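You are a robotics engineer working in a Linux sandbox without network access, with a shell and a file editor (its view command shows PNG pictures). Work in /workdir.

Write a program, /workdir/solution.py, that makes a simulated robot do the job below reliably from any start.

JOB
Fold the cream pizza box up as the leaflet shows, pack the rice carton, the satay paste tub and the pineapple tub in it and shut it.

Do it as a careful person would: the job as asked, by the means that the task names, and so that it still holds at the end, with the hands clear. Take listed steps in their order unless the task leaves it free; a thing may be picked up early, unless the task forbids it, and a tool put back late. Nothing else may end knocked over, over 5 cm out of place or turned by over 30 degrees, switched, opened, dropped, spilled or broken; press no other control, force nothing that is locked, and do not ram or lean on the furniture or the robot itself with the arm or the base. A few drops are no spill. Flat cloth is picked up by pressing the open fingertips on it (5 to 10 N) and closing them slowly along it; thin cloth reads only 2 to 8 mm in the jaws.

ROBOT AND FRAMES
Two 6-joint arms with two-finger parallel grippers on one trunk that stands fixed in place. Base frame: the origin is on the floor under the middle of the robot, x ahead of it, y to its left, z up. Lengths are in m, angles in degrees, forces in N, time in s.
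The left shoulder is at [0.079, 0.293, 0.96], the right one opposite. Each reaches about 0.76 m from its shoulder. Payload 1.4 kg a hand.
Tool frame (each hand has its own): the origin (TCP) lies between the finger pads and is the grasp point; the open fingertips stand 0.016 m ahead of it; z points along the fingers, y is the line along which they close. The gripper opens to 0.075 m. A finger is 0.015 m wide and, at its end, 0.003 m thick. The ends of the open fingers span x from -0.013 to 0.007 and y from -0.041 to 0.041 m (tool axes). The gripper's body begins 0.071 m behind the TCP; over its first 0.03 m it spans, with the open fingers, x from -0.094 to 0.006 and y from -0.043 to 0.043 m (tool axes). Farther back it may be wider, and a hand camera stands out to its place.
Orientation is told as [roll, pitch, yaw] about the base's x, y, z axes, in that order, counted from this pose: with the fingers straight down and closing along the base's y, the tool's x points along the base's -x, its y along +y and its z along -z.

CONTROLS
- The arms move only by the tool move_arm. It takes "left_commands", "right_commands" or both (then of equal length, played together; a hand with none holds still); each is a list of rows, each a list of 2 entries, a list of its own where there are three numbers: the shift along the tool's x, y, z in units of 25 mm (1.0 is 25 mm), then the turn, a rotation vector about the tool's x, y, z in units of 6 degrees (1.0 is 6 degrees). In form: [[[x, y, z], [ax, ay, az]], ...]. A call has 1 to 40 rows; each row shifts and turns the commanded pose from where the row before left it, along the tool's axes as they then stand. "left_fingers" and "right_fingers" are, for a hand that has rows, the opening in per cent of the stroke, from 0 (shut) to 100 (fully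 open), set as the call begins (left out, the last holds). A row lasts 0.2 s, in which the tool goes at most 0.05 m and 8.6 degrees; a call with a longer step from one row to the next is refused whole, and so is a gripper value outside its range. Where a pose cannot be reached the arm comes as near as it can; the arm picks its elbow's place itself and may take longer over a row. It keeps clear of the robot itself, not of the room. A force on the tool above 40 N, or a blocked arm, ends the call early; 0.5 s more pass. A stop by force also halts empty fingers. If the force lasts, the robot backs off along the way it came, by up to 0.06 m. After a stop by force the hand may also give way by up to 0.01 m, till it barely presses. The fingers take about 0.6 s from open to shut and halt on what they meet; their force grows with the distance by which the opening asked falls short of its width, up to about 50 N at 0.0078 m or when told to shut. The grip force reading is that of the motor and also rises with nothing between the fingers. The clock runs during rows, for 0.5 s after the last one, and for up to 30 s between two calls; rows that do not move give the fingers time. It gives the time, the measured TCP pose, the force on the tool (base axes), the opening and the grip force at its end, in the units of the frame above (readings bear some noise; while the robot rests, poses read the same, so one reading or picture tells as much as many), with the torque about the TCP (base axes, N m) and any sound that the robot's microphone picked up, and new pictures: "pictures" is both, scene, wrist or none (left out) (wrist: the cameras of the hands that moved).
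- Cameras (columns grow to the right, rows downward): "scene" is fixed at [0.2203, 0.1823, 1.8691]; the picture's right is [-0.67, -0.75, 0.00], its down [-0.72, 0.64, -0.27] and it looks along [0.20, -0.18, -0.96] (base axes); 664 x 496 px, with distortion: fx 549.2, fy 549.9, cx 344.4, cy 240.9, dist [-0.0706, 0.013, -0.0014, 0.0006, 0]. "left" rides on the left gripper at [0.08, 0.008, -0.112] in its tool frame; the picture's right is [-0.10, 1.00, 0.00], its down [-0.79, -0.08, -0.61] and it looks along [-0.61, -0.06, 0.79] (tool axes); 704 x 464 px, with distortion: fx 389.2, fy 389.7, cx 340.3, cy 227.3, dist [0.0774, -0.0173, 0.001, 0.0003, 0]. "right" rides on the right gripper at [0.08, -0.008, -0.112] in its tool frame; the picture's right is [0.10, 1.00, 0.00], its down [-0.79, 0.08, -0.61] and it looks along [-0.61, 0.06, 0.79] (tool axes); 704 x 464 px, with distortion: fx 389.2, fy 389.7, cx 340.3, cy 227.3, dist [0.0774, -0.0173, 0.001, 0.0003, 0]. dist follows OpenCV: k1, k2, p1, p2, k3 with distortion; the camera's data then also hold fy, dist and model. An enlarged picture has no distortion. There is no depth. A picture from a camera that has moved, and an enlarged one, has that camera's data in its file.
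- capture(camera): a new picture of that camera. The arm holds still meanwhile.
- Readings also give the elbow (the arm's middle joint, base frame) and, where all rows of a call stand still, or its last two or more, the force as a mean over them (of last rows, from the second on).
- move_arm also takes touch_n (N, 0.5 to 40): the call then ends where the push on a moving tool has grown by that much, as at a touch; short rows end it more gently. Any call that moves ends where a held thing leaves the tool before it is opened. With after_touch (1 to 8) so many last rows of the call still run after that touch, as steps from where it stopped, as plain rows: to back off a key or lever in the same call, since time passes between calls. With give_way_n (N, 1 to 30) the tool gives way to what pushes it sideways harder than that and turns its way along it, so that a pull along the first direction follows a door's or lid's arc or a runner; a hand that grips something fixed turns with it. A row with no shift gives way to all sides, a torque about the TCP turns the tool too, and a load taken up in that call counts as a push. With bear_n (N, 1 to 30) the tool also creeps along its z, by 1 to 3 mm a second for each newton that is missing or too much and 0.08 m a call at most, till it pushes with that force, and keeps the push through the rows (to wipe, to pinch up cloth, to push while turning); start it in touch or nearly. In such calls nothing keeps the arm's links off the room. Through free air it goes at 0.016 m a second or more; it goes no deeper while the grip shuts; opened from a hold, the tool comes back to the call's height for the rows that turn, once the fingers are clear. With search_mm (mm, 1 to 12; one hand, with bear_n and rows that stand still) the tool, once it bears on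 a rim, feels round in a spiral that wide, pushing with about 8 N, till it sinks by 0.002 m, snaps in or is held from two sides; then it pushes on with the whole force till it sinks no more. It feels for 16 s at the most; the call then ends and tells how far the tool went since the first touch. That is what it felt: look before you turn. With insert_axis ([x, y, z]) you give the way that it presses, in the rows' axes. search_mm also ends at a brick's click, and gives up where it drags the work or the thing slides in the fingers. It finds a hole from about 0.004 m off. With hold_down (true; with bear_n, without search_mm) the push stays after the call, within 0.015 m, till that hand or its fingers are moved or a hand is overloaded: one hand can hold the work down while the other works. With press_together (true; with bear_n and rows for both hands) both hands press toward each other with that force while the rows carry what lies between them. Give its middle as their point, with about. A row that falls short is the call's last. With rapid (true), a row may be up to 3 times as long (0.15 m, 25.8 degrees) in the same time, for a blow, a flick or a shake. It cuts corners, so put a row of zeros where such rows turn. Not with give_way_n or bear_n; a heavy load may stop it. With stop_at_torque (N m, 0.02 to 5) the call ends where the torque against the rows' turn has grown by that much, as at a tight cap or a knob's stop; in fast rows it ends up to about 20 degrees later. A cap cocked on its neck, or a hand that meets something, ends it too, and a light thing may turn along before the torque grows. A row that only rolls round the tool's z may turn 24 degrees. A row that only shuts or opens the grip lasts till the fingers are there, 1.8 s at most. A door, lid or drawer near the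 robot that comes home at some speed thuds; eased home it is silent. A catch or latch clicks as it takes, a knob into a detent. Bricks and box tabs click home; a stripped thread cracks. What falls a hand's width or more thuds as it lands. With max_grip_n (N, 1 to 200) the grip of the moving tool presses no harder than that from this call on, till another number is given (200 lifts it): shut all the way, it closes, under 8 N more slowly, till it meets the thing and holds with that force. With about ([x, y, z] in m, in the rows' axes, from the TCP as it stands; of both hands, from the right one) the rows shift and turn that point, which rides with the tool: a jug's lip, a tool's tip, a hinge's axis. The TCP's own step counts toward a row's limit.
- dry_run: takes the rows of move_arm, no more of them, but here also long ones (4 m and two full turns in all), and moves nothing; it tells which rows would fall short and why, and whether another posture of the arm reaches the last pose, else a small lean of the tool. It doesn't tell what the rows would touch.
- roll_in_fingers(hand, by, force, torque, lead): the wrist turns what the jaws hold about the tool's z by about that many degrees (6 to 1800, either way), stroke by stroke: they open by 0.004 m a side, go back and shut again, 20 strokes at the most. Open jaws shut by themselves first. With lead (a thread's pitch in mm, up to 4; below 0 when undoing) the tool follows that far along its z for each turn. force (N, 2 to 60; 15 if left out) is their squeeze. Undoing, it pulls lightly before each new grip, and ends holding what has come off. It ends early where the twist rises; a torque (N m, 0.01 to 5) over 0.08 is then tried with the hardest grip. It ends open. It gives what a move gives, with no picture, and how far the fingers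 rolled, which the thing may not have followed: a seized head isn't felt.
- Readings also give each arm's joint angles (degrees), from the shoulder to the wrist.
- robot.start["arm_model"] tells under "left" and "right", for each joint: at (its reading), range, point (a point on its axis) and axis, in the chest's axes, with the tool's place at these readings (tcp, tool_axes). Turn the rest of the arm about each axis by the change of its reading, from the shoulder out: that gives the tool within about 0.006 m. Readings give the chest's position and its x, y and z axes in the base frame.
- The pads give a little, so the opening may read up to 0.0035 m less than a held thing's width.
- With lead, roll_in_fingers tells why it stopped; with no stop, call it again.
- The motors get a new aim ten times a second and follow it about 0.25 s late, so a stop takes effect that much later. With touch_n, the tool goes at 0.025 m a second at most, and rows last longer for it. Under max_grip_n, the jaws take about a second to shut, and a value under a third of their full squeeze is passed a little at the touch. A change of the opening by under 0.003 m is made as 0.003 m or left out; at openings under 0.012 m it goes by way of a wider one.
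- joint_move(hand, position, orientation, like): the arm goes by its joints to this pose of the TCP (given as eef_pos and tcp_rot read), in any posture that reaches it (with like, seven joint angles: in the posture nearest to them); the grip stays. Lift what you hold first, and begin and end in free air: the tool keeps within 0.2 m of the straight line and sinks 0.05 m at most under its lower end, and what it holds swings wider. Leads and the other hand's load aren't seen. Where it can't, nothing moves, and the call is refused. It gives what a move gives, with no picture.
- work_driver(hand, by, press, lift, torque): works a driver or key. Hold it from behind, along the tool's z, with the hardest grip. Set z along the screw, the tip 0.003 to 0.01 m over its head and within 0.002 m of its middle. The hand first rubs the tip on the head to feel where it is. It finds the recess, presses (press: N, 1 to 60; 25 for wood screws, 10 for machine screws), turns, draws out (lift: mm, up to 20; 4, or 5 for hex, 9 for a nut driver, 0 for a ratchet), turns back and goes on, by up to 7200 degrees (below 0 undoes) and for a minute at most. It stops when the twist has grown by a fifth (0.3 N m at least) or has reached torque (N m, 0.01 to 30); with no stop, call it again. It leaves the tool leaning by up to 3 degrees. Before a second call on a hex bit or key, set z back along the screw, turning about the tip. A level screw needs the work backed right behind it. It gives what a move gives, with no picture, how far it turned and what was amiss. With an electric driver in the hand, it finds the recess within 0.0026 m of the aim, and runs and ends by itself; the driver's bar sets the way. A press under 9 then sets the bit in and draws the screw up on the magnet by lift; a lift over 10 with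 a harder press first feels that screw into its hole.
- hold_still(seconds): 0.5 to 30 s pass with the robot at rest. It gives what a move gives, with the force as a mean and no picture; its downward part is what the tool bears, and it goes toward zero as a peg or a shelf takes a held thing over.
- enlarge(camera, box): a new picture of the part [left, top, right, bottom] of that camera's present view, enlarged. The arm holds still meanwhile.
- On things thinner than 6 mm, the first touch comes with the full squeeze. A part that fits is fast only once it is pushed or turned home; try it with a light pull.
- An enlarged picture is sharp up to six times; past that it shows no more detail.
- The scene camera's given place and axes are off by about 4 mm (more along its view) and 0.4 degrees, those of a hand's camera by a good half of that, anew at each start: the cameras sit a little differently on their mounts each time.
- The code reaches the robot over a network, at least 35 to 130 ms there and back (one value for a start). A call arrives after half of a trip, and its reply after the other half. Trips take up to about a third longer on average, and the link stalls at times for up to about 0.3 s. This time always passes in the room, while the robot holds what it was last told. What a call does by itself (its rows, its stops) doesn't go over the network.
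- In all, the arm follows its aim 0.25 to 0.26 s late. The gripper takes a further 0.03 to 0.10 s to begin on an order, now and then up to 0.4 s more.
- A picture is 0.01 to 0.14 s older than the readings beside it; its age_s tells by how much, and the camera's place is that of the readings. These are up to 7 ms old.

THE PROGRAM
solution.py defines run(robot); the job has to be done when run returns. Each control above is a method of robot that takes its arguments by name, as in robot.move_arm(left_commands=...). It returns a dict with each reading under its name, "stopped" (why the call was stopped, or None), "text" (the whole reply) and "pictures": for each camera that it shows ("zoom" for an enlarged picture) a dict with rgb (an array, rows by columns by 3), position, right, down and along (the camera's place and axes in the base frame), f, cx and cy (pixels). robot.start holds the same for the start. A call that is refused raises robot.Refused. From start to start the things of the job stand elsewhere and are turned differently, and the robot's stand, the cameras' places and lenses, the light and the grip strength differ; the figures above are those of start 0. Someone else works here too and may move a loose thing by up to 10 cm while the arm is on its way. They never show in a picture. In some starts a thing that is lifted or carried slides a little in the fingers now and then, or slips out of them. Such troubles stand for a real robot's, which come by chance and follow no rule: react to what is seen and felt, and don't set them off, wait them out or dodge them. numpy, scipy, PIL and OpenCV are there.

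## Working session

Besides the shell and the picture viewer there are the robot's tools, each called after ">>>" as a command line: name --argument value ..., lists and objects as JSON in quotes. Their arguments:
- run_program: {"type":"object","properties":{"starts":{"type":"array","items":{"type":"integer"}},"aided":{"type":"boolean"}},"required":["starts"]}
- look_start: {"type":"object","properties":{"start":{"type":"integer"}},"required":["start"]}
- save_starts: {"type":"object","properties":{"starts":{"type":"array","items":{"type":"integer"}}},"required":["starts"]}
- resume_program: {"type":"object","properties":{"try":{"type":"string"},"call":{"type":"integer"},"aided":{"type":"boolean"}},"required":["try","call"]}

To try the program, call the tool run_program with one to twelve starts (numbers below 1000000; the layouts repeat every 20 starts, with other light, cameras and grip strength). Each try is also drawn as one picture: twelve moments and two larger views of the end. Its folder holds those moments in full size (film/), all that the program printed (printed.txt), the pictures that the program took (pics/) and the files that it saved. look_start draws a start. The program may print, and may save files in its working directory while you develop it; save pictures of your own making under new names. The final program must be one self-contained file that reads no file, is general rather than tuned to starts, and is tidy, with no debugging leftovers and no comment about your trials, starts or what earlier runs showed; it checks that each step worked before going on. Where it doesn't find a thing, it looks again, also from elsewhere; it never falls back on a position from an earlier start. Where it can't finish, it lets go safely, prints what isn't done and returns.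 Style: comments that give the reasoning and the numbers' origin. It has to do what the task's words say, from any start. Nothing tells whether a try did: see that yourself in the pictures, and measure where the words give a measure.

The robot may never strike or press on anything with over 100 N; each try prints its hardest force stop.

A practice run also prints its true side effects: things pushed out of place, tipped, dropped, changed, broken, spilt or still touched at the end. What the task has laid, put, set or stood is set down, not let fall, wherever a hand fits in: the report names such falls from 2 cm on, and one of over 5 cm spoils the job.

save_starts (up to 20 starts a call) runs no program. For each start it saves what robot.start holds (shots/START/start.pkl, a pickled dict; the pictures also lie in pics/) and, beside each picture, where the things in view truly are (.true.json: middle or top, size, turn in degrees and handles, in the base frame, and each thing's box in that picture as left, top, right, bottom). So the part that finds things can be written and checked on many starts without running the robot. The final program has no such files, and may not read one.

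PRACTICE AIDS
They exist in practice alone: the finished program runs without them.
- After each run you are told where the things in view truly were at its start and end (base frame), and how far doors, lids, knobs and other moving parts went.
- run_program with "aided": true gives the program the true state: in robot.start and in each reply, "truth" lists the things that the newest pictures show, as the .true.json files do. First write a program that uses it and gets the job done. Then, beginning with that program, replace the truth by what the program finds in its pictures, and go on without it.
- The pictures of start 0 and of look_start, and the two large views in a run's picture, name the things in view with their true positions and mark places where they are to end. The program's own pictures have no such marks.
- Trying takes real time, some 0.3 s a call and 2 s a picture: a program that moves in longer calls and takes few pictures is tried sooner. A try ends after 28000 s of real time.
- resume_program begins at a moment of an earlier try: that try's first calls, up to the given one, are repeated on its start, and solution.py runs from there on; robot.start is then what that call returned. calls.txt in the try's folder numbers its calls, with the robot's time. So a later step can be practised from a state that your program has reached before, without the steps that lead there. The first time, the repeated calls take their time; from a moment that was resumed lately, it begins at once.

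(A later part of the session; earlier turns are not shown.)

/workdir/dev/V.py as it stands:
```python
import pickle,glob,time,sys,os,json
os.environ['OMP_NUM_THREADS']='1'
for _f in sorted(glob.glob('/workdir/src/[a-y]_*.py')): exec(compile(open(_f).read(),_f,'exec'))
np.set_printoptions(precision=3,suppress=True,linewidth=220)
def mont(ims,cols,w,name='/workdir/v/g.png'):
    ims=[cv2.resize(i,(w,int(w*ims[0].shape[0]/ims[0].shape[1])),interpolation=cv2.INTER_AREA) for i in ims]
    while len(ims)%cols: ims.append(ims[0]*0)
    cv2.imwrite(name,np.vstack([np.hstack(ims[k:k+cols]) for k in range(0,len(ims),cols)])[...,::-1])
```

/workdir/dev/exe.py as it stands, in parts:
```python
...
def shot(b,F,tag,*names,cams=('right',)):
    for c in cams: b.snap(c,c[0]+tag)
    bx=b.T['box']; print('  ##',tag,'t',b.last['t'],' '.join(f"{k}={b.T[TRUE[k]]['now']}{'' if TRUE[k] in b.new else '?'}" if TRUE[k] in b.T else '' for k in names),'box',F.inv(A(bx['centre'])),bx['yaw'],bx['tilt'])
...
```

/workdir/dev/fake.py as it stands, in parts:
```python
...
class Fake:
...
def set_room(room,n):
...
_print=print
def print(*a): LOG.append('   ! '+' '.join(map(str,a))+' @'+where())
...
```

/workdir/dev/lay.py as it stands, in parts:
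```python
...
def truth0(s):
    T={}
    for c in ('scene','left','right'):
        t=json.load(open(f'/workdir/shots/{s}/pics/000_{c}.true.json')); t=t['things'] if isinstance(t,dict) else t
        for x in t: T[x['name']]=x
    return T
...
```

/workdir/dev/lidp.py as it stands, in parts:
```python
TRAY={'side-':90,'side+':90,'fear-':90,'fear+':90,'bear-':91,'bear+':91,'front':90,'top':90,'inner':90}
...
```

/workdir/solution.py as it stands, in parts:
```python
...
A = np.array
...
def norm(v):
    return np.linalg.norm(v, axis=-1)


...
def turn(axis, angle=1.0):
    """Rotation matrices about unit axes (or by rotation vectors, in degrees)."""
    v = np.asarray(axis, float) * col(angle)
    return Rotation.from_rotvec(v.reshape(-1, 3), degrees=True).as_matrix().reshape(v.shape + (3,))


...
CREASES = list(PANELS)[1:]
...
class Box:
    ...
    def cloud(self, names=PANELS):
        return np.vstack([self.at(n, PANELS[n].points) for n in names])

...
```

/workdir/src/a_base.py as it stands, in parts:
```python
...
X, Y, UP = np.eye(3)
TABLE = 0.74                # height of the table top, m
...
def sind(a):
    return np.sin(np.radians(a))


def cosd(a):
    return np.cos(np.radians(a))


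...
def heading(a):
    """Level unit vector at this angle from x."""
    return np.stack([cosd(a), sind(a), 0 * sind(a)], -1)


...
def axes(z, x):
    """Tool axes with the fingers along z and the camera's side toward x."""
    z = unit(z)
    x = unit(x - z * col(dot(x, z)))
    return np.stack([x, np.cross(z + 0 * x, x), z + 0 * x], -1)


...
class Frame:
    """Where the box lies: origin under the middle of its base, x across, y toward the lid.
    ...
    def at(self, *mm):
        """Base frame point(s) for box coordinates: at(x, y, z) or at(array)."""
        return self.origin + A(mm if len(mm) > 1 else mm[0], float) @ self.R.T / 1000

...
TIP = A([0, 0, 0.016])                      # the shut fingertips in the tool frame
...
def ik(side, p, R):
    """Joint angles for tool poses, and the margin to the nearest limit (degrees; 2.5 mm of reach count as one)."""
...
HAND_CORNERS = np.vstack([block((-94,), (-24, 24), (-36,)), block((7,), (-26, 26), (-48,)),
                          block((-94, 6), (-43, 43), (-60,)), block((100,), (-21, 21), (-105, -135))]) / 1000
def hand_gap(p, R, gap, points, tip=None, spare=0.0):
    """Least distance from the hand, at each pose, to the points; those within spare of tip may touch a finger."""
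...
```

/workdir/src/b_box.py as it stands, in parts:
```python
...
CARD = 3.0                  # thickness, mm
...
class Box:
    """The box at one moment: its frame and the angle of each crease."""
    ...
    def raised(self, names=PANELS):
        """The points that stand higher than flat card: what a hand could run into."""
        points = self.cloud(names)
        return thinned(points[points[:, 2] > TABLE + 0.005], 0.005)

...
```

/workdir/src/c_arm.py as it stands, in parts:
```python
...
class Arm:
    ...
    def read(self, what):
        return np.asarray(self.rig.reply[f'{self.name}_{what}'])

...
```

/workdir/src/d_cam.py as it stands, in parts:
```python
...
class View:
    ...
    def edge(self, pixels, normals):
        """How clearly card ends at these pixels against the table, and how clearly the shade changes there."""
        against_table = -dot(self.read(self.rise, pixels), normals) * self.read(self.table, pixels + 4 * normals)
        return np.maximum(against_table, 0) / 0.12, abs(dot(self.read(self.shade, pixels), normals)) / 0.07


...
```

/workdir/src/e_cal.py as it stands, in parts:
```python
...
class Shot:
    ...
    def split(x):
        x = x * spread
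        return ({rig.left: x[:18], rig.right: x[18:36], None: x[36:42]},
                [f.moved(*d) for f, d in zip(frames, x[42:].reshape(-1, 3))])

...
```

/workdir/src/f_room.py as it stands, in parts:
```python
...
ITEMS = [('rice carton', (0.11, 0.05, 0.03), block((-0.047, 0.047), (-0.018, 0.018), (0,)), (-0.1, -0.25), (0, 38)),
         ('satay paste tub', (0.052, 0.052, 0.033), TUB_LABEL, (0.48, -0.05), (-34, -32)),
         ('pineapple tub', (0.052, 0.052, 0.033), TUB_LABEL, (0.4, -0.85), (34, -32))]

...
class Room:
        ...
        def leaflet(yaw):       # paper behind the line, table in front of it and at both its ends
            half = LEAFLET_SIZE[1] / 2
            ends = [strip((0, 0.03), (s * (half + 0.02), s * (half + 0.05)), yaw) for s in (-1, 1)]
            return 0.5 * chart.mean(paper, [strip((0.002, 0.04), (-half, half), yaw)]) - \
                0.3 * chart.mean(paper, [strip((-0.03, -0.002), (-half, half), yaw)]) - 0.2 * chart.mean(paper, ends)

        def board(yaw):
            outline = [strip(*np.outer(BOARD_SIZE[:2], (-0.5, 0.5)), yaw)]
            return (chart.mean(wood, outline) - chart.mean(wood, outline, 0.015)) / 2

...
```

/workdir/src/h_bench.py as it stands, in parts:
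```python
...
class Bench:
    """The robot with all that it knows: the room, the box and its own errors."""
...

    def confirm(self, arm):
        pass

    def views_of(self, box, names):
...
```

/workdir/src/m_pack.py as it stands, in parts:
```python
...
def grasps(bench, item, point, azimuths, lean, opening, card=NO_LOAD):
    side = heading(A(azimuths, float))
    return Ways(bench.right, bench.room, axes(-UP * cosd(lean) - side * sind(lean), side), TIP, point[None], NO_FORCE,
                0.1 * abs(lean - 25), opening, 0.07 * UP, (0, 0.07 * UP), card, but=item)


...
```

```bash
cd /workdir; cat > /tmp/t1.py <<'EOF'
exec(open('/workdir/dev/fake.py').read())
r=Fake(14); b=Bench(r); set_room(b.room,14)
for pl in [(.38,.04,0),(.40,.04,0),(.42,.06,9),(.36,.04,0)]:
    box=Box(Frame(*pl),{**TRAY,**LID_UP,'wing-':88,'wing+':88})
    for f in (plan_flap,plan_end):
        try: _print(pl,f.__name__,f(b,box,GRIPS[0])[0].cost)
        except NoWay as e: _print(pl,f.__name__,e)
EOF
python3 /tmp/t1.py; grep -n "def " dev/lidp.py
```

```text
(0.38, 0.04, 0) plan_flap 2.073815065177512
(0.38, 0.04, 0) plan_end no posture reaches
(0.4, 0.04, 0) plan_flap 2.1914209055807037
(0.4, 0.04, 0) plan_end no posture reaches
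(0.42, 0.06, 9) plan_flap 1.808197989250014
(0.42, 0.06, 9) plan_end no posture reaches
(0.36, 0.04, 0) plan_flap 2.0564124726073905
(0.36, 0.04, 0) plan_end no posture reaches
2:def lid_axes(F,st,s):
5:def swung(st,i): return {**st,'back':st['back']+.55*i,'lid':st['lid']+.45*i}
6:def twist_grid(F,st,s,lean,ph,io,d=26,k0=130):
12:def flap_grid(F,st,c,lean,ph,io,d=16):
18:def best_path(m,io):
26:def margin(h,p,R,gap=.01):
28:def front_grip(F,lean=25,c=-1,x=0,z=20):
30:def lift_way(F,st,angs,deep,follow,tilt,gap=.06,lean=0,H=3.5):
38:def hold_front(b,F,N=8):
41:def raise_lid(b,F,a0,top,cams=('left',)):
51:def carry(b,F,G,N=0):
54:def twist(b,F,st,n,top,lean,cams=('left',),**kw):
63:def again(robot,cal=14):
65:def panel_grip(F,st,n,spot,toward,cam,tilt=0):
69:def between(keys,step=8):
74:def S(*a): return dict(zip(('back','lid','flap'),a))
75:def pick_flap_grip(F,sts,other):
84:def drive_flap(b,F,keys,nback,tag):
90:def grasp(P,az,lean):
92:def pack(b,F,name,spot,azs,tipz=13):
103:def lid_pose(i): bk=np.interp(i,[20,45,125],[10,22,90]); return {'back':bk,'lid':i-bk}
104:def shut(b,F,st):
107:    def l(i,N=None,away=0):
123:def tilted(F,a):
125:def front_grip(F,lean=25,c=-1,x=0,z=20):
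128:def carry(b,F,G,t0=0,t1=0,N=0):
131:def tframe(b,tl):
133:def shut(b,F,st):
136:    def l(i,N=None,away=0):
151:def shut(b,F,st):
154:    def l(i,N=None,away=0,fy=0):
164:    def each(i,k): b.tips('right',F,f'{i} {k}'); shot(b,F,f'push{i}',*LID,cams=('right',))
```

```bash
cd /workdir; sed -n 88,102p dev/lidp.py | cut -c1-260; cat > /tmp/t1.py <<'EOF'
exec(open('/workdir/dev/fake.py').read())
r=Fake(14); b=Bench(r); set_room(b.room,14)
box=Box(Frame(.40,.04,0),{**TRAY,**LID_FOLDED})
for item in b.room.items:
  for lean in (0,10,18,25,32,40):
    out=[]
    for az in (180,0):
        side=heading(az); R=axes(-UP*cosd(lean)-side*sind(lean),side); pt=box.frame.at(*item.spot,CARD+13); p=pt-R@TIP
        out+=[round(float(ik(-1,p,R)[1])),round(float(hand_gap(p,R,item.size[1]+.008,box.raised())*1000),1), round((p[2]+R[2]@HAND_CORNERS.T).min()-TABLE,3)]
    _print(item.name,lean,out)
EOF
python3 /tmp/t1.py
```

```text
        b.move(h,way[i:i+3],step=.012); b.settle(h,1,tol=.003); b.tips(h,F,str({k:round(v) for k,v in sts[min(i+2,len(sts)-1)].items()})); shot(b,F,f'{tag}{i}',*LID,cams=('scene',))
    p,R=way[-1]; b.move(h,(p,R),35,hold=2); b.move(h,(p-R[:,2]*.06,R),step=.015); shot(b,F,f'{tag}rel',*LID,cams=(h,))
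def grasp(P,az,lean):
    e=A([cosd(az),sind(az),0]); R=tool(-UP*cosd(lean)-e*sind(lean),e); return P-R@A(T0),R
def pack(b,F,name,spot,azs,tipz=13):
    h='right'; c=A(b.T[name]['centre']); P=A([c[0],c[1],.749+tipz/1000]); best=None
    for lean in (25,32):
        put=grasp(F.P(*spot,3+tipz),F.yaw+180,lean)
        for az in azs:
            get=grasp(P,az,lean); m=min(ik(h,*get)[1],ik(h,*put)[1],ik(h,get[0]+UP*.08,get[1])[1],25)-lean*.1-abs(ik(h,*get)[0][5])*.02
            if best is None or m>best[0]: best=m,get,put,az,lean
    m,(p,R),(q,Q),az,lean=best; print('pack',name,round(m),az,lean)
    travel(b,h,p+UP*.06,R,100); b.move(h,(p+UP*.035,R)); b.settle(h); b.move(h,(p,R),step=.01); b.settle(h,1); b.move(h,(p,R),0,hold=4,max_grip_n=15); b.tips(h,F); g=b.last['right_finger_gap']; print('gap',g)
    travel(b,h,q+UP*.07,Q,top=.85); b.move(h,(q+UP*.05,Q)); b.settle(h); b.move(h,(q+UP*.004,Q),step=.01); b.settle(h,1); b.move(h,(q,Q,-UP*2,T0),step=.004); b.tips(h,F)
    b.move(h,(q,Q),(g+.008)/.075*100,hold=2); b.move(h,(q+UP*.07,Q),step=.015); b.snap('right','r'+name[:4]); print('   placed',F.inv(A(b.T[name]['centre'])),b.T[name]['yaw'],'box',b.T['box']['centre'],b.T['box']['yaw'])
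rice carton 0 [-2, 3.5, np.float64(0.068), -10, 3.5, np.float64(0.068)]
rice carton 10 [10, 6.7, np.float64(0.078), -13, 6.7, np.float64(0.078)]
rice carton 18 [20, 9.5, np.float64(0.075), -17, 9.5, np.float64(0.075)]
rice carton 25 [28, 11.1, np.float64(0.071), -20, 11.7, np.float64(0.071)]
rice carton 32 [36, 9.7, np.float64(0.066), -23, 8.5, np.float64(0.066)]
rice carton 40 [44, 5.3, np.float64(0.044), -29, 3.9, np.float64(0.044)]
satay paste tub 0 [27, 4.1, np.float64(0.068), -12, -5.4, np.float64(0.068)]
satay paste tub 10 [40, 3.8, np.float64(0.078), -16, 3.8, np.float64(0.078)]
satay paste tub 18 [50, 3.2, np.float64(0.075), -20, 3.1, np.float64(0.075)]
satay paste tub 25 [58, 2.5, np.float64(0.071), -23, 2.4, np.float64(0.071)]
satay paste tub 32 [64, 1.7, np.float64(0.066), -26, 2.2, np.float64(0.066)]
satay paste tub 40 [57, 0.1, np.float64(0.044), -31, -0.1, np.float64(0.044)]
pineapple tub 0 [6, -5.4, np.float64(0.068), -19, 4.1, np.float64(0.068)]
pineapple tub 10 [20, 3.8, np.float64(0.078), -22, 4.0, np.float64(0.078)]
pineapple tub 18 [31, 3.1, np.float64(0.075), -25, 3.2, np.float64(0.075)]
pineapple tub 25 [40, 2.9, np.float64(0.071), -28, 2.5, np.float64(0.071)]
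pineapple tub 32 [50, 1.6, np.float64(0.066), -31, 1.7, np.float64(0.066)]
pineapple tub 40 [60, -0.1, np.float64(0.044), -35, 0.9, np.float64(0.044)]
```

```bash
cd /workdir; sed -i 's/(-34, -32)/(-34, -30)/; s/(34, -32)/(34, -30)/' src/f_room.py; sed -i 's/(0, 0.07 \* UP), card, but=item)/(0, 0.07 * UP), card, clear=0.001, but=item)/' src/m_pack.py; (timeout 570 python3 dev/fake.py 14 0 1 2 3 4 5 > /tmp/a.txt 2>&1 &  timeout 570 python3 dev/fake.py 6 7 8 9 10 11 12 > /tmp/b.txt 2>&1; wait); cat /tmp/a.txt /tmp/b.txt | cut -c1-170 | grep -v "^  [a-z_]* t="
```

```text
== 14 ok sim 885 cpu 31 calls 440 pics 86
   slide cpu 0.4 sim 20 -> [ 0.38   0.042 -4.     0.   ]
   carry cpu 0.7 sim 12 -> [ 0.38   0.042 55.    15.   ]
   carry cpu 0.6 sim 11 -> [0.38  0.042 9.    0.   ]
== 0 ok sim 917 cpu 41 calls 454 pics 89
   slide cpu 0.8 sim 24 -> [  0.42    0.155 -11.      0.   ]
   slide cpu 0.6 sim 16 -> [  0.41    0.155 -11.      0.   ]
   carry cpu 0.7 sim 17 -> [ 0.41   0.055 55.    15.   ]
   carry cpu 0.7 sim 12 -> [0.41  0.068 9.    0.   ]
== 1 ok sim 910 cpu 48 calls 451 pics 89
   slide cpu 0.7 sim 21 -> [ 0.39   0.193 35.     0.   ]
   slide cpu 1.0 sim 28 -> [ 0.39   0.193 -4.     0.   ]
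   carry cpu 0.7 sim 12 -> [ 0.39   0.068 55.    15.   ]
   carry cpu 0.7 sim 12 -> [ 0.41   0.092 18.     0.   ]
== 2 ok sim 883 cpu 34 calls 441 pics 86
   slide cpu 0.7 sim 23 -> [ 0.36   0.068 -3.     0.   ]
   carry cpu 0.9 sim 19 -> [ 0.38   0.055 55.    15.   ]
   carry cpu 0.7 sim 13 -> [0.38  0.055 9.    0.   ]
== 3 ok sim 885 cpu 43 calls 440 pics 86
   slide cpu 0.6 sim 16 -> [ 0.4    0.168 -1.     0.   ]
   carry cpu 0.8 sim 18 -> [ 0.39   0.092 55.    15.   ]
   carry cpu 0.7 sim 10 -> [0.39 0.08 9.   0.  ]
== 4 ok sim 878 cpu 46 calls 446 pics 86
   slide cpu 1.0 sim 24 -> [ 0.37  0.13 -4.    0.  ]
   carry cpu 0.8 sim 14 -> [ 0.38   0.055 55.    15.   ]
   carry cpu 0.6 sim 11 -> [0.38  0.055 9.    0.   ]
   # fold_tray/lift_front/ease_back arms -0.007
== 5 ok sim 901 cpu 37 calls 449 pics 86
   slide cpu 1.3 sim 31 -> [ 0.41   0.042 -4.     0.   ]
   carry cpu 0.8 sim 22 -> [ 0.41   0.042 55.    15.   ]
   carry cpu 0.7 sim 15 -> [0.41  0.042 9.    0.   ]
== 6 FAIL fold_lid GiveUp raising the lid sim 700 cpu 78 calls 343 pics 77
   slide cpu 0.7 sim 22 -> [ 0.33   0.243 28.     0.   ]
   slide cpu 0.7 sim 23 -> [ 0.35   0.243 -4.     0.   ]
   slide cpu 0.8 sim 21 -> [ 0.36   0.143 -4.     0.   ]
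   ! raising the lid: the front wall was out of reach @fold_lid
   ! raising the lid: the front wall was out of reach @fold_lid
   ! raising the lid: the front wall was out of reach @fold_lid
   ! raising the lid: the front wall was out of reach @fold_lid
   ! raising the lid: the front wall was out of reach @fold_lid
   ! raising the lid: the front wall was out of reach @fold_lid
   # fold_tray/roll_front/grip right trunk -0.007
   # fold_tray/roll_front/grip right trunk -0.007
   # fold_tray/roll_front/grip right trunk -0.007
   # fold_tray/roll_front/grip right trunk -0.007
   # fold_tray/roll_front/grip right trunk -0.007
   # fold_tray/roll_front/grip right trunk -0.007
   # fold_tray/roll_front right trunk -0.009
   # fold_tray/roll_front right trunk -0.009
== 7 FAIL fold_lid GiveUp raising the lid sim 743 cpu 134 calls 354 pics 77
   slide cpu 0.8 sim 26 -> [ 0.42   0.218 -4.     0.   ]
   slide cpu 0.9 sim 21 -> [  0.38    0.218 -11.      0.   ]
   slide cpu 0.9 sim 25 -> [ 0.38   0.118 -4.     0.   ]
   ! raising the lid: the front wall was out of reach @fold_lid
   ! raising the lid: the front wall was out of reach @fold_lid
   ! raising the lid: the front wall was out of reach @fold_lid
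   ! raising the lid: the front wall was out of reach @fold_lid
   ! raising the lid: the front wall was out of reach @fold_lid
   ! raising the lid: the front wall was out of reach @fold_lid
== 8 FAIL fold_lid GiveUp raising the lid sim 715 cpu 135 calls 351 pics 80
   slide cpu 0.7 sim 16 -> [ 0.4    0.225 30.     0.   ]
   slide cpu 1.0 sim 26 -> [ 0.4    0.205 -4.     0.   ]
   slide cpu 0.7 sim 17 -> [ 0.37   0.205 -4.     0.   ]
   slide cpu 0.8 sim 19 -> [ 0.38   0.105 -4.     0.   ]
   ! raising the lid: the front wall was out of reach @fold_lid
   ! raising the lid: the front wall was out of reach @fold_lid
   ! raising the lid: the front wall was out of reach @fold_lid
   ! raising the lid: the front wall was out of reach @fold_lid
   ! raising the lid: the front wall was out of reach @fold_lid
   ! raising the lid: the front wall was out of reach @fold_lid
   # fold_lid/raise_lid/held_plan/take_tray/bring/slide arms -0.012
   # fold_lid/raise_lid/held_plan/take_tray/bring/slide arms -0.012
   # fold_lid/raise_lid/held_plan/take_tray/bring/slide arms -0.012
== 9 FAIL fill GiveUp packing the rice carton sim 807 cpu 44 calls 403 pics 89
   slide cpu 0.8 sim 22 -> [ 0.37   0.155 -4.     0.   ]
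   carry cpu 0.7 sim 13 -> [ 0.38   0.055 55.    15.   ]
   carry cpu 0.8 sim 14 -> [ 0.38  0.08 18.    0.  ]
   ! packing the rice carton: the rice carton is out of reach @fill
   ! packing the rice carton: the rice carton is out of reach @fill
   ! packing the rice carton: the rice carton is out of reach @fill
   ! packing the rice carton: the rice carton is out of reach @fill
== 10 ok sim 883 cpu 46 calls 445 pics 86
   slide cpu 1.1 sim 26 -> [ 0.38   0.105 -4.     0.   ]
   carry cpu 0.8 sim 22 -> [ 0.38   0.055 55.    15.   ]
   carry cpu 0.6 sim 12 -> [0.38  0.055 9.    0.   ]
== 11 ok sim 891 cpu 34 calls 444 pics 86
   slide cpu 1.2 sim 30 -> [ 0.39   0.055 -4.     0.   ]
   carry cpu 0.7 sim 12 -> [ 0.39   0.055 55.    15.   ]
   carry cpu 0.8 sim 20 -> [0.39  0.055 9.    0.   ]
== 12 ok sim 888 cpu 35 calls 455 pics 89
   slide cpu 0.8 sim 20 -> [ 0.35   0.105 32.     0.   ]
   slide cpu 1.4 sim 27 -> [ 0.37   0.105 -4.     0.   ]
   carry cpu 0.7 sim 14 -> [ 0.38   0.055 55.    15.   ]
   carry cpu 0.6 sim 12 -> [0.38  0.055 9.    0.   ]
```

```bash
cd /workdir; df -h . | tail -1; du -sh runs; ls -la runs/059_start4/pics | head -12; head -12 runs/059_start4/calls.txt | cut -c1-200; cat runs/059_start4/pics/$(ls runs/059_start4/pics | grep json | grep -v true | sed -n 5p); python3 -c "
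exec(open('/workdir/dev/V.py').read())
exec(open('/workdir/dev/lay.py').read())
T=truth0(3)
for k,v in T.items(): print(k, str(v)[:300])
" | cut -c1-320 | head -8
```

```text
/dev/vda        252G  3.6G   78G   5% /
2.1G	runs
total 8500
drwxr-xr-x 2 agent agent   4096 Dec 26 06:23 .
drwxr-xr-x 4 agent agent   4096 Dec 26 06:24 ..
-rw-r--r-- 1 agent agent    273 Jan  1  1970 000_left.json
-rw-r--r-- 1 agent agent 494265 Jan  1  1970 000_left.png
-rw-r--r-- 1 agent agent    275 Jan  1  1970 000_right.json
-rw-r--r-- 1 agent agent 383684 Jan  1  1970 000_right.png
-rw-r--r-- 1 agent agent    273 Jan  1  1970 000_scene.json
-rw-r--r-- 1 agent agent 472700 Jan  1  1970 000_scene.png
-rw-r--r-- 1 agent agent    273 Jan  1  1970 006_scene.json
-rw-r--r-- 1 agent agent 455720 Jan  1  1970 006_scene.png
-rw-r--r-- 1 agent agent    277 Jan  1  1970 008_left.json
1 0.8 s joint_move
2 1.6 s joint_move
3 4.4 s move_arm
4 7.8 s move_arm
5 7.9 s capture
6 10.9 s move_arm
7 11.0 s capture
8 15.4 s move_arm
9 15.5 s capture
10 19.5 s move_arm
11 19.6 s capture
12 28.2 s move_arm
{"position": [0.2727, 0.2236, 1.0043], "right": [-0.5974, 0.6726, -0.4366], "down": [0.7417, 0.6704, 0.0179], "along": [0.3048, -0.3131, -0.8994], "f": 389.2, "cx": 340.3, "cy": 227.3, "fy": 389.7, "dist": [0.0774, -0.0173, 0.001, 0.0003, 0], "model": "radial", "age_s": 0.033}cream pizza box {'name': 'cream pizza box', 'centre': [0.443, 0.187, 0.742], 'size': [0.163, 0.173, 0.003], 'yaw': -1.0, 'tilt': 0, 'foot_top_z': [0.74, 0.743], 'box': [529, 129, 712, 291]}
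rice carton {'name': 'rice carton', 'centre': [0.367, -0.111, 0.764], 'size': [0.11, 0.05, 0.03], 'yaw': 86.0, 'tilt': 0, 'foot_top_z': [0.749, 0.779], 'box': [277, 83, 427, 176]}
cream pizza box inside {'name': 'cream pizza box inside', 'top': [0.443, 0.189, 0.743], 'size': [0.136, 0.136], 'yaw': -1.0}
satay paste tub {'name': 'satay paste tub', 'centre': [0.54, -0.123, 0.765], 'size': [0.052, 0.052, 0.033], 'yaw': 86.0, 'tilt': 0, 'foot_top_z': [0.749, 0.782], 'box': [297, 257, 347, 312]}
pineapple tub {'name': 'pineapple tub', 'centre': [0.455, -0.117, 0.765], 'size': [0.052, 0.052, 0.033], 'yaw': 86.0, 'tilt': 0, 'foot_top_z': [0.749, 0.782], 'box': [305, 189, 362, 251]}
cream pizza box left side {'name': 'cream pizza box left side', 'centre': [0.339, 0.189, 0.742], 'moves': 'turns', 'axis': [0.02, 1.0, 0.0], 'pivot': [0.362, 0.189, 0.742], 'now': -0.0, 'shut_open': [90.0, 0.0], 'box': [605, 74, 713, 143]}
cream pizza box left front ear {'name': 'cream pizza box left front ear', 'centre': [0.337, 0.077, 0.742], 'handles': [[0.346, 0.055, 0.742]], 'moves': 'turns', 'axis': [-1.0, 0.02, 0.0], 'pivot': [0.337, 0.106, 0.742], 'now': -0.0, 'shut_open': [90.0, 0.0], 'box': [537, 73, 636, 130]}
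rice kit board {'name': 'rice kit board', 'centre': [0.455, -0.117, 0.744], 'size': [0.15, 0.25, 0.009], 'yaw': 86.0, 'tilt': 0, 'foot_top_z': [0.74, 0.749], 'box': [254, 60, 450, 306]}
```

```bash
cd /workdir; cat > dev/hook.py <<'EOF'


# ================================================================ development hook
import pickle,builtins,time,inspect,traceback,io,zlib,base64,resource
TRUTH_NAME={'side-':'left side','side+':'right side','front':'front wall','top':'wall top','inner':'inner wall','back':'back wall','lid':'lid','flap':'lid flap',
 'front ear-':'left front ear','front ear+':'right front ear','back ear-':'left back ear','back ear+':'right back ear','wing-':'left lid wing','wing+':'right lid wing'}
SHORT={'side-':'s-','side+':'s+','front':'F','top':'T','inner':'I','back':'B','lid':'L','flap':'fl','front ear-':'fe-','front ear+':'fe+','back ear-':'be-','back ear+':'be+','wing-':'w-','wing+':'w+'}
np.set_printoptions(precision=3,suppress=True,linewidth=220)
def log(*a):
    with open('log.txt','a') as f: builtins.print(f'[{H.calls} {H.t:.0f}]',*a,file=f)
def print(*a): builtins.print(*a); log('!!',*a)
def where(): return '/'.join(f.function for f in inspect.stack(0)[::-1] if f.filename==inspect.currentframe().f_code.co_filename and f.function not in ('<lambda>','insist','bend_to','_play','move','run','_run','where','call','g','do_job','<listcomp>'))
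class Hook:
    def __init__(s): s.calls=0; s.t=0; s.T={}; s.stamp={}; s.gauge=(np.eye(3),np.zeros(3)); s.stage=0; s.nviews=0; s.jump={}
    def note(s,r):
        s.t=r['t']; t=r.get('truth')
        if t:
            for x in (t['things'] if isinstance(t,dict) else t): s.T[x['name']]=x; s.stamp[x['name']]=s.calls
H=Hook()
class Proxy:
    def __init__(s,robot): s._r=robot; s.start=robot.start; s.Refused=robot.Refused; H.note(robot.start)
    def __getattr__(s,name):
        f=getattr(s._r,name)
        def call(**k):
            H.calls+=1
            r=f(**k); H.note(r)
            odd=[l for l in r['text'].splitlines() if l.startswith('heard') or 'short by' in l or 'out of reach' in l]
            if r['stopped'] or odd: log('   ~',where(),r['stopped'],[o[:150] for o in odd])
            return r
        return call
def true_frame():
    b=H.T.get('cream pizza box')
    if not b: return None
    c,yaw,tilt=A(b['centre']),b['yaw'],b['tilt']
    P={n:A(H.T['cream pizza box '+TRUTH_NAME[n]]['pivot']) for n in ('side-','side+','front','back') if H.stamp.get('cream pizza box '+TRUTH_NAME[n],-9)>=H.stamp['cream pizza box']-0}
    if len(P)==4:
        u,v=P['side+']-P['side-'],P['back']-P['front']; y2=np.degrees(np.arctan2(u[1]-v[0],u[0]+v[1])); yaw+=np.clip((y2-yaw+180)%360-180,-.5,.5)
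        tilt=np.degrees(np.arcsin(v[2]/norm(v))) if abs(v[2])>.0011 else 0
    F=Frame(0,0,yaw,tilt); return Frame(*(c-F.at(0,0,1.5))[:2],yaw,tilt)
def gauged(F):
    R,o=H.gauge; return Frame(*(R@A([*F.place[:2],0])+o)[:2],F.place[2]+np.degrees(np.arctan2(R[1,0],R[0,0])),F.place[3])
def true_box():
    F=true_frame()
    return F and Box(gauged(F),{n:H.T.get('cream pizza box '+t,{}).get('now',0) for n,t in TRUTH_NAME.items()})
def true_item(name):
    t=H.T.get(name); return t and gauged(Frame(*t['centre'][:2],t['yaw']))
def show(box): return f"{box.frame.place} "+' '.join(f'{SHORT[n]}{box[n]:.0f}' for n in CREASES if abs(box[n])>=1.5)
def plain(box): return box and (box.frame.place,dict(box.angles))
def record(d):
    with open('rec.pkl','ab') as f: pickle.dump(d,f)
_take=Bench.take
def take(self,arm=None,of=None):
    v=_take(self,arm,of); v.call=H.calls; c=v.camera
    record(dict(kind='view',call=H.calls,name=arm.name if arm else 'scene' if of is None else 'zoom',lens={k:x for k,x in c.picture.items() if k!='rgb'},position=c.position,R=c.R,open=zlib.compress(np.packbits(v.open).tobytes()),tint=v.tint,tag=where(),box=plain(self.box),truth=plain(true_box()),q=v.shot.q,
        items={i.name:(true_item(i.name).place,H.T[i.name]['foot_top_z'],H.T[i.name]['tilt'],H.stamp[i.name]) for i in self.room.items if i.name in H.T}))
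    return v
Bench.take=take
_cal=Bench.calibrate
def calibrate(self,count,rough):
    views=_cal(self,count,rough); F,G=true_frame(),self.box.frame
    if F:
        R=turn(UP,G.place[2]-F.place[2]); H.gauge=R,G.origin-R@F.origin
    log('calibrated',len(self.sightings),'blank',G.place,'true',F and F.place); record(dict(kind='cal',call=H.calls,errors=[self.left.errors,self.right.errors,self.scene_errors],gauge=H.gauge,box=plain(self.box)))
    return views
Bench.calibrate=calibrate
_room=Bench.find_room
def find_room(self,views):
    _room(self,views); r=self.room; log('room edge',r.edge.place,'leaflet',r.leaflet.place,'board',r.board.place,[i.frame and i.frame.place for i in r.items],'true',[true_item(i.name) and true_item(i.name).place for i in r.items])
Bench.find_room=find_room
_spot=Bench.spot
def spot(self,item,view,*a):
    ok=_spot(self,item,view,*a); t=true_item(item.name); log('  spot',item.name,ok,item.frame and item.frame.place,'true',t and t.place,H.T.get(item.name,{}).get('foot_top_z'),H.T.get(item.name,{}).get('tilt')); return ok
Bench.spot=spot
_track=Bench.track
def track(self,views,box,doubts):
    T=true_box(); record(dict(kind='track',call=H.calls,views=[v.call for v in views],box=plain(box),doubts=doubts,truth=plain(T),tag=where(),held=bool(self.grip),stamp={n:H.stamp.get('cream pizza box '+t,-1) for n,t in TRUTH_NAME.items()}))
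    if CHEAT: log('  true',show(T)); return T
    t0=time.process_time(); got=_track(self,views,box,doubts)
    if T:
        d=got.frame.place-T.frame.place
        log('  true',show(T),f'| err {d[0]*1000:.1f} {d[1]*1000:.1f} {d[2]:.1f} {d[3]:.1f}',' '.join(f'{SHORT[n]}{got[n]-T[n]:+.0f}' for n in CREASES if abs(got[n]-T[n])>=3),f'cpu {time.process_time()-t0:.1f}')
    else: log('  seen',show(got))
    return got
Bench.track=track
class Pk(pickle.Pickler):
    def persistent_id(s,o):
        if isinstance(o,type) and globals().get(o.__name__) is o: return ('c',o.__name__)
        if isinstance(o,Proxy): return ('robot',)
        if isinstance(o,np.ndarray) and o.ndim==3 and o.dtype==np.uint8: return ('rgb',o.shape)
class Un(pickle.Unpickler):
    def persistent_load(s,i): return globals()[i[1]] if i[0]=='c' else s.robot if i[0]=='robot' else np.broadcast_to(np.uint8(0),i[1])
def save(bench):
    f=io.BytesIO(); Pk(f).dump((bench,H.__dict__)); record(dict(kind='state',call=H.calls,data=zlib.compress(f.getvalue())))
def timed(name):
    f=globals()[name]
    def g(bench,*a,**k):
        if name not in ('slide','carry','back_off','take_tray','let_go'): save(bench)
        log(name,*[getattr(x,'name',getattr(x,'place',x)) for x in a if not callable(x)])
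        return f(bench,*a,**k)
    globals()[name]=g
for nm in 'slide tip_blank raise_side fold_ear lift_front roll_front raise_lid fold_wing fold_flap carry pack shut back_off take_tray let_go'.split(): timed(nm)
def run(robot):
    robot=Proxy(robot); t0=time.time()
    if STATE:
        u=Un(io.BytesIO(zlib.decompress(base64.b64decode(STATE)))); u.robot=robot; bench,h=u.load(); H.__dict__.update(h); bench.rig.reply=robot.start
    else: bench=Bench(robot)
    try:
        for H.stage in range(H.stage,min(len(STAGES),UNTIL)):
            save(bench); log('STAGE',STAGES[H.stage].__name__); STAGES[H.stage](bench)
    except Exception:
        log(traceback.format_exc()[-1500:])
    log('END real',round(time.time()-t0),'cpu',round(time.process_time()),'mem',resource.getrusage(0).ru_maxrss//1000,'true',true_box() and show(true_box()))
EOF
cat > dev/mk <<'EOF'
#!/usr/bin/env python3
# mk [cheat=1] [until=N] [from=NNN_startS:call] [plain=1]
import sys,glob,pickle,base64,py_compile
o=dict(a.split('=') for a in sys.argv[1:]); s=''.join(open(f).read() for f in sorted(glob.glob('/workdir/src/[a-y]_*.py')))
if not o.get('plain'):
    state=None
    if 'from' in o:
        d,c=o['from'].split(':'); d=glob.glob(f'/workdir/runs/{d}')[0]; f=open(d+'/rec.pkl','rb')
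        while True:
            try: r=pickle.load(f)
            except EOFError: break
            if r['kind']=='state' and r['call']==int(c): state=base64.b64encode(r['data']).decode()
        assert state
    s+=open('/workdir/dev/hook.py').read()+f"CHEAT={o.get('cheat',0)}\nUNTIL={o.get('until',99)}\nSTATE={state!r}\n"
    if 'extra' in o: s+=open(o['extra']).read()
open('/workdir/solution.py','w').write(s); py_compile.compile('/workdir/solution.py',doraise=True); print(len(s.splitlines()),'lines')
EOF
python3 - <<'EOF'
import re
p='/workdir/src/h_bench.py'; s=open(p).read()
s=s.replace('''    def confirm(self, arm):
        pass
''','''    def confirm(self, arm):
        views = [self.take(arm), self.take(of=self.box.cloud())]
''')
open(p,'w').write(s)
EOF
dev/mk cheat=1
```

```text
2457 lines
```

>>> run_program --starts '[14,0,2,5]' --aided true

```text
start 14: the program ran to its end; ended at 6 s after 5 calls; force stops 0; side effects: none; picture: runs/060_start14/film.png
truly, at the start (base frame, m): cream pizza box middle [0.385, 0.036, 0.742], turned -4.0 degrees; rice carton middle [0.541, -0.269, 0.764], turned -99.0 degrees; cream pizza box inside top [0.385, 0.038, 0.743], turned -4.0 degrees; satay paste tub middle [0.37, -0.243, 0.765], turned -99.0 degrees; pineapple tub middle [0.454, -0.256, 0.765], turned -99.0 degrees; cream pizza box left side middle [0.281, 0.043, 0.742], turned to -0.0 degrees (shut 90.0, open 0.0); cream pizza box left back ear middle [0.288, 0.151, 0.742], turned to -0.0 degrees (shut 90.0, open 0.0); rice kit board middle [0.454, -0.256, 0.744], turned -99.0 degrees; cream pizza box back wall middle [0.392, 0.145, 0.742], turned to -0.0 degrees (shut 90.0, open 0.0); cream pizza box inner wall middle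 [0.374, -0.124, 0.742], turned to 0.0 degrees (shut 90.0, open 0.0); cream pizza box wall top middle [0.376, -0.099, 0.742], turned to 0.0 degrees (shut 90.0, open 0.0); cream pizza box left front ear middle [0.274, -0.069, 0.742], turned to -0.0 degrees (shut 90.0, open 0.0); cream pizza box front wall middle [0.377, -0.073, 0.742], turned to -0.0 degrees (shut 90.0, open 0.0); cream pizza box right side middle [0.489, 0.029, 0.742], turned to -0.0 degrees (shut 90.0, open 0.0); cream pizza box left lid wing middle [0.305, 0.258, 0.741], turned to 0.0 degrees (shut 90.0, open 0.0); cream pizza box right back ear middle [0.496, 0.137, 0.742], turned to -0.0 degrees (shut 90.0, open 0.0)
truly, at the end (base frame, m): cream pizza box middle [0.385, 0.036, 0.742], turned -4.0 degrees; rice carton middle [0.541, -0.269, 0.764], turned -99.0 degrees; cream pizza box inside top [0.385, 0.038, 0.743], turned -4.0 degrees; satay paste tub middle [0.37, -0.243, 0.765], turned -99.0 degrees; pineapple tub middle [0.454, -0.256, 0.765], turned -99.0 degrees; cream pizza box lid flap middle [0.406, 0.348, 0.741], turned to -0.0 degrees (shut 90.0, open 0.0); cream pizza box left lid wing middle [0.305, 0.258, 0.741], turned to 0.0 degrees (shut 90.0, open 0.0); cream pizza box lid middle [0.399, 0.249, 0.741], turned to 0.0 degrees (shut 90.0, open 0.0); rice kit board middle [0.454, -0.256, 0.744], turned -99.0 degrees; cream pizza box left back ear middle [0.288, 0.151, 0.742], turned to -0.0 degrees (shut 90.0, open 0.0); cream pizza box right lid wing middle [0.493, 0.245, 0.741], turned to 0.0 degrees (shut 90.0, open 0.0); cream pizza box back wall middle [0.392, 0.145, 0.742], turned to -0.0 degrees (shut 90.0, open 0.0); cream pizza box inner wall middle [0.374, -0.124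, 0.742], turned to 0.0 degrees (shut 90.0, open 0.0); cream pizza box wall top middle [0.376, -0.099, 0.742], turned to 0.0 degrees (shut 90.0, open 0.0); cream pizza box left front ear middle [0.274, -0.069, 0.742], turned to -0.0 degrees (shut 90.0, open 0.0)
truly, parts that move: cream pizza box left side turns from 90 (shut) to 0 (open) degrees: -0 at the start, -0 to -0 on the way, -0 at the end; cream pizza box left back ear turns from 90 (shut) to 0 (open) degrees: -0 at the start, -0 to -0 on the way, -0 at the end; cream pizza box back wall turns from 90 (shut) to 0 (open) degrees: -0 at the start, -0 to -0 on the way, -0 at the end; cream pizza box inner wall turns from 90 (shut) to 0 (open) degrees: 0 at the start, 0 to 0 on the way, 0 at the end; cream pizza box wall top turns from 90 (shut) to 0 (open) degrees: 0 at the start, 0 to 0 on the way, 0 at the end; cream pizza box left front ear turns from 90 (shut) to 0 (open) degrees: -0 at the start, -0 to -0 on the way, -0 at the end; cream pizza box front wall turns from 90 (shut) to 0 (open) degrees: -0 at the start, -0 to -0 on the way, -0 at the end; cream pizza box right side turns from 90 (shut) to 0 (open) degrees: -0 at the start, -0 to -0 on the way, -0 at the end

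start 0: the program ran to its end; ended at 6 s after 5 calls; force stops 0; side effects: none; picture: runs/060_start0/film.png
truly, at the start (base frame, m): cream pizza box middle [0.525, 0.201, 0.742], turned 5.0 degrees; rice carton middle [0.539, -0.101, 0.764], turned -34.0 degrees; cream pizza box inside top [0.525, 0.203, 0.743], turned 5.0 degrees; satay paste tub middle [0.441, -0.244, 0.765], turned -34.0 degrees; pineapple tub middle [0.489, -0.174, 0.765], turned -34.0 degrees; cream pizza box left side middle [0.422, 0.191, 0.742], turned to -0.0 degrees (shut 90.0, open 0.0); cream pizza box left front ear middle [0.432, 0.08, 0.742], turned to 0.0 degrees (shut 90.0, open 0.0); cream pizza box left back ear middle [0.412, 0.3, 0.742], turned to -0.0 degrees (shut 90.0, open 0.0); cream pizza box front wall middle [0.535, 0.092, 0.742], turned to -0.0 degrees (shut 90.0, open 0.0); cream pizza box back wall middle [0.515, 0.31, 0.742], turned to -0.0 degrees (shut 90.0, open 0.0); cream pizza box wall top middle [0.538, 0.066, 0.742], turned to 0.0 degrees (shut 90.0, open 0.0); cream pizza box left lid wing middle [0.411, 0.408, 0.741], turned to 0.0 degrees (shut 90.0, open 0.0); cream pizza box inner wall middle [0.54, 0.041, 0.742], turned to 0.0 degrees (shut 90.0, open 0.0); cream pizza box lid middle [0.506, 0.413, 0.741], turned to 0.0 degrees (shut 90.0, open 0.0); cream pizza box right side middle [0.629, 0.211, 0.742], turned to -0.0 degrees (shut 90.0, open 0.0); cream pizza box right front ear middle [0.639, 0.099, 0.742], turned to 0.0 degrees (shut 90.0, open 0.0)
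truly, at the end (base frame, m): cream pizza box middle [0.525, 0.201, 0.742], turned 5.0 degrees; rice carton middle [0.539, -0.101, 0.764], turned -34.0 degrees; cream pizza box inside top [0.525, 0.203, 0.743], turned 5.0 degrees; satay paste tub middle [0.441, -0.244, 0.765], turned -34.0 degrees; pineapple tub middle [0.489, -0.174, 0.765], turned -34.0 degrees; cream pizza box left lid wing middle [0.411, 0.408, 0.741], turned to 0.0 degrees (shut 90.0, open 0.0); cream pizza box left back ear middle [0.412, 0.3, 0.742], turned to -0.0 degrees (shut 90.0, open 0.0); cream pizza box lid middle [0.506, 0.413, 0.741], turned to 0.0 degrees (shut 90.0, open 0.0); cream pizza box lid flap middle [0.496, 0.512, 0.741], turned to -0.0 degrees (shut 90.0, open 0.0); cream pizza box back wall middle [0.515, 0.31, 0.742], turned to -0.0 degrees (shut 90.0, open 0.0); cream pizza box left side middle [0.422, 0.191, 0.742], turned to -0.0 degrees (shut 90.0, open 0.0); rice kit board middle [0.489, -0.174, 0.744], turned -34.0 degrees; cream pizza box right lid wing middle [0.599, 0.425, 0.741], turned to 0.0 degrees (shut 90.0, open 0.0)
truly, parts that move: cream pizza box left side turns from 90 (shut) to 0 (open) degrees: -0 at the start, -0 to -0 on the way, -0 at the end; cream pizza box left front ear turns from 90 (shut) to 0 (open) degrees: 0 at the start, 0 to 0 on the way, 0 at the end; cream pizza box left back ear turns from 90 (shut) to 0 (open) degrees: -0 at the start, -0 to -0 on the way, -0 at the end; cream pizza box front wall turns from 90 (shut) to 0 (open) degrees: -0 at the start, -0 to -0 on the way, -0 at the end; cream pizza box back wall turns from 90 (shut) to 0 (open) degrees: -0 at the start, -0 to -0 on the way, -0 at the end; cream pizza box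 wall top turns from 90 (shut) to 0 (open) degrees: 0 at the start, 0 to 0 on the way, 0 at the end; cream pizza box left lid wing turns from 90 (shut) to 0 (open) degrees: 0 at the start, 0 to 0 on the way, 0 at the end; cream pizza box inner wall turns from 90 (shut) to 0 (open) degrees: 0 at the start, 0 to 0 on the way, 0 at the end

start 2: the program ran to its end; ended at 6 s after 5 calls; force stops 0; side effects: none; picture: runs/060_start2/film.png
truly, at the start (base frame, m): cream pizza box middle [0.286, 0.045, 0.742], turned -3.0 degrees; rice carton middle [0.276, -0.221, 0.764], turned 89.0 degrees; cream pizza box inside top [0.286, 0.046, 0.743], turned -3.0 degrees; satay paste tub middle [0.449, -0.224, 0.765], turned 89.0 degrees; pineapple tub middle [0.364, -0.222, 0.765], turned 89.0 degrees; cream pizza box front wall middle [0.28, -0.064, 0.742], turned to -0.0 degrees (shut 90.0, open 0.0); cream pizza box wall top middle [0.279, -0.09, 0.742], turned to 0.0 degrees (shut 90.0, open 0.0); rice kit board middle [0.364, -0.222, 0.744], turned 89.0 degrees; cream pizza box left side middle [0.182, 0.05, 0.742], turned to -0.0 degrees (shut 90.0, open 0.0); cream pizza box inner wall middle [0.277, -0.116, 0.742], turned to 0.0 degrees (shut 90.0, open 0.0); cream pizza box left front ear middle [0.176, -0.061, 0.742], turned to -0.0 degrees (shut 90.0, open 0.0); cream pizza box right side middle [0.39, 0.039, 0.742], turned to -0.0 degrees (shut 90.0, open 0.0); cream pizza box right front ear middle [0.384, -0.073, 0.742], turned to -0.0 degrees (shut 90.0, open 0.0); cream pizza box back wall middle [0.292, 0.154, 0.742], turned to -0.0 degrees (shut 90.0, open 0.0); cream pizza box left back ear middle [0.189, 0.159, 0.742],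 turned to -0.0 degrees (shut 90.0, open 0.0); cream pizza box right back ear middle [0.396, 0.147, 0.742], turned to -0.0 degrees (shut 90.0, open 0.0)
truly, at the end (base frame, m): cream pizza box middle [0.286, 0.045, 0.742], turned -3.0 degrees; rice carton middle [0.276, -0.221, 0.764], turned 89.0 degrees; cream pizza box inside top [0.286, 0.046, 0.743], turned -3.0 degrees; satay paste tub middle [0.449, -0.224, 0.765], turned 89.0 degrees; pineapple tub middle [0.364, -0.222, 0.765], turned 89.0 degrees; cream pizza box lid flap middle [0.304, 0.357, 0.741], turned to -0.0 degrees (shut 90.0, open 0.0); cream pizza box left lid wing middle [0.204, 0.266, 0.741], turned to 0.0 degrees (shut 90.0, open 0.0); cream pizza box lid middle [0.298, 0.258, 0.741], turned to 0.0 degrees (shut 90.0, open 0.0); cream pizza box right lid wing middle [0.392, 0.255, 0.741], turned to 0.0 degrees (shut 90.0, open 0.0); rice kit board middle [0.364, -0.222, 0.744], turned 89.0 degrees; cream pizza box back wall middle [0.292, 0.154, 0.742], turned to -0.0 degrees (shut 90.0, open 0.0); cream pizza box left back ear middle [0.189, 0.159, 0.742], turned to -0.0 degrees (shut 90.0, open 0.0); cream pizza box inner wall middle [0.277, -0.116, 0.742], turned to 0.0 degrees (shut 90.0, open 0.0); cream pizza box right back ear middle [0.396, 0.147, 0.742], turned to -0.0 degrees (shut 90.0, open 0.0); cream pizza box wall top middle [0.279, -0.09, 0.742], turned to 0.0 degrees (shut 90.0, open 0.0); cream pizza box front wall middle [0.28, -0.064, 0.742], turned to -0.0 degrees (shut 90.0, open 0.0)
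truly, parts that move: cream pizza box front wall turns from 90 (shut) to 0 (open) degrees: -0 at the start, -0 to -0 on the way, -0 at the end; cream pizza box wall top turns from 90 (shut) to 0 (open) degrees: 0 at the start, 0 to 0 on the way, 0 at the end; cream pizza box left side turns from 90 (shut) to 0 (open) degrees: -0 at the start, -0 to -0 on the way, -0 at the end; cream pizza box inner wall turns from 90 (shut) to 0 (open) degrees: 0 at the start, 0 to 0 on the way, 0 at the end; cream pizza box left front ear turns from 90 (shut) to 0 (open) degrees: -0 at the start, -0 to -0 on the way, -0 at the end; cream pizza box right side turns from 90 (shut) to 0 (open) degrees: -0 at the start, -0 to -0 on the way, -0 at the end; cream pizza box right front ear turns from 90 (shut) to 0 (open) degrees: -0 at the start, -0 to -0 on the way, -0 at the end; cream pizza box back wall turns from 90 (shut) to 0 (open) degrees: -0 at the start, -0 to -0 on the way, -0 at the end

start 5: the program ran to its end; ended at 6 s after 5 calls; force stops 0; side effects: none; picture: runs/060_start5/film.png
truly, at the start (base frame, m): cream pizza box middle [0.455, 0.017, 0.742], turned 31.0 degrees; rice carton middle [0.569, -0.232, 0.764], turned -66.0 degrees; cream pizza box inside top [0.454, 0.018, 0.743], turned 31.0 degrees; satay paste tub middle [0.411, -0.302, 0.765], turned -66.0 degrees; pineapple tub middle [0.488, -0.268, 0.765], turned -66.0 degrees; cream pizza box left back ear middle [0.31, 0.057, 0.742], turned to -0.0 degrees (shut 90.0, open 0.0); cream pizza box left lid wing middle [0.264, 0.154, 0.741], turned to 0.0 degrees (shut 90.0, open 0.0); cream pizza box left side middle [0.366, -0.036, 0.742], turned to -0.0 degrees (shut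 90.0, open 0.0); cream pizza box back wall middle [0.399, 0.111, 0.742], turned to -0.0 degrees (shut 90.0, open 0.0); cream pizza box lid middle [0.346, 0.2, 0.741], turned to 0.0 degrees (shut 90.0, open 0.0); cream pizza box left front ear middle [0.423, -0.132, 0.742], turned to -0.0 degrees (shut 90.0, open 0.0); rice kit board middle [0.488, -0.268, 0.744], turned -66.0 degrees; cream pizza box lid flap middle [0.295, 0.286, 0.741], turned to -0.0 degrees (shut 90.0, open 0.0); cream pizza box right back ear middle [0.489, 0.164, 0.742], turned to -0.0 degrees (shut 90.0, open 0.0); cream pizza box right lid wing middle [0.426, 0.251, 0.741], turned to 0.0 degrees (shut 90.0, open 0.0); cream pizza box front wall middle [0.511, -0.077, 0.742], turned to -0.0 degrees (shut 90.0, open 0.0)
truly, at the end (base frame, m): cream pizza box middle [0.455, 0.017, 0.742], turned 31.0 degrees; rice carton middle [0.569, -0.232, 0.764], turned -66.0 degrees; cream pizza box inside top [0.454, 0.018, 0.743], turned 31.0 degrees; satay paste tub middle [0.411, -0.302, 0.765], turned -66.0 degrees; pineapple tub middle [0.488, -0.268, 0.765], turned -66.0 degrees; cream pizza box lid flap middle [0.295, 0.286, 0.741], turned to -0.0 degrees (shut 90.0, open 0.0); cream pizza box right lid wing middle [0.426, 0.251, 0.741], turned to 0.0 degrees (shut 90.0, open 0.0); cream pizza box lid middle [0.346, 0.2, 0.741], turned to 0.0 degrees (shut 90.0, open 0.0); cream pizza box left lid wing middle [0.264, 0.154, 0.741], turned to 0.0 degrees (shut 90.0, open 0.0); rice kit board middle [0.488, -0.268, 0.744], turned -66.0 degrees; cream pizza box left front ear middle [0.423, -0.132, 0.742], turned to -0.0 degrees (shut 90.0, open 0.0); cream pizza box back wall middle [0.399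, 0.111, 0.742], turned to -0.0 degrees (shut 90.0, open 0.0); cream pizza box right back ear middle [0.489, 0.164, 0.742], turned to -0.0 degrees (shut 90.0, open 0.0)
truly, parts that move: cream pizza box left back ear turns from 90 (shut) to 0 (open) degrees: -0 at the start, -0 to -0 on the way, -0 at the end; cream pizza box left lid wing turns from 90 (shut) to 0 (open) degrees: 0 at the start, 0 to 0 on the way, 0 at the end; cream pizza box left side turns from 90 (shut) to 0 (open) degrees: -0 at the start, -0 to -0 on the way, -0 at the end; cream pizza box back wall turns from 90 (shut) to 0 (open) degrees: -0 at the start, -0 to -0 on the way, -0 at the end; cream pizza box lid turns from 90 (shut) to 0 (open) degrees: 0 at the start, 0 to 0 on the way, 0 at the end; cream pizza box left front ear turns from 90 (shut) to 0 (open) degrees: -0 at the start, -0 to -0 on the way, -0 at the end; cream pizza box lid flap turns from 90 (shut) to 0 (open) degrees: -0 at the start, -0 to -0 on the way, -0 at the end; cream pizza box right back ear turns from 90 (shut) to 0 (open) degrees: -0 at the start, -0 to -0 on the way, -0 at the end
```

```bash
cd /workdir; cat runs/060_start14/log.txt | tail -12
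```

```text
  File "solution.py", line 1205, in take
    picture = robot.capture(camera=name)['pictures'][name]
              ~~~~~~~~~~~~~^^^^^^^^^^^^^
  File "solution.py", line 2368, in call
    r=f(**k); H.note(r)
              ~~~~~~^^^
  File "solution.py", line 2358, in note
    s.t=r['t']; t=r.get('truth')
        ~^^^^^
KeyError: 't'

[5 6] END real 6 cpu 1 mem 117 true [ 0.385  0.036 -4.     0.   ] 
```

```bash
cd /workdir; sed -i "s/s.t=r\['t'\]; t=r.get/s.t=r.get('t',s.t); t=r.get/; s/in r\['text'\].splitlines/in r.get('text','').splitlines/; s/if r\['stopped'\] or odd: log('   ~',where(),r\['stopped'\]/if r.get('stopped') or odd: log('   ~',where(),r.get('stopped')/" dev/hook.py; dev/mk cheat=1
```

```text
2457 lines
```

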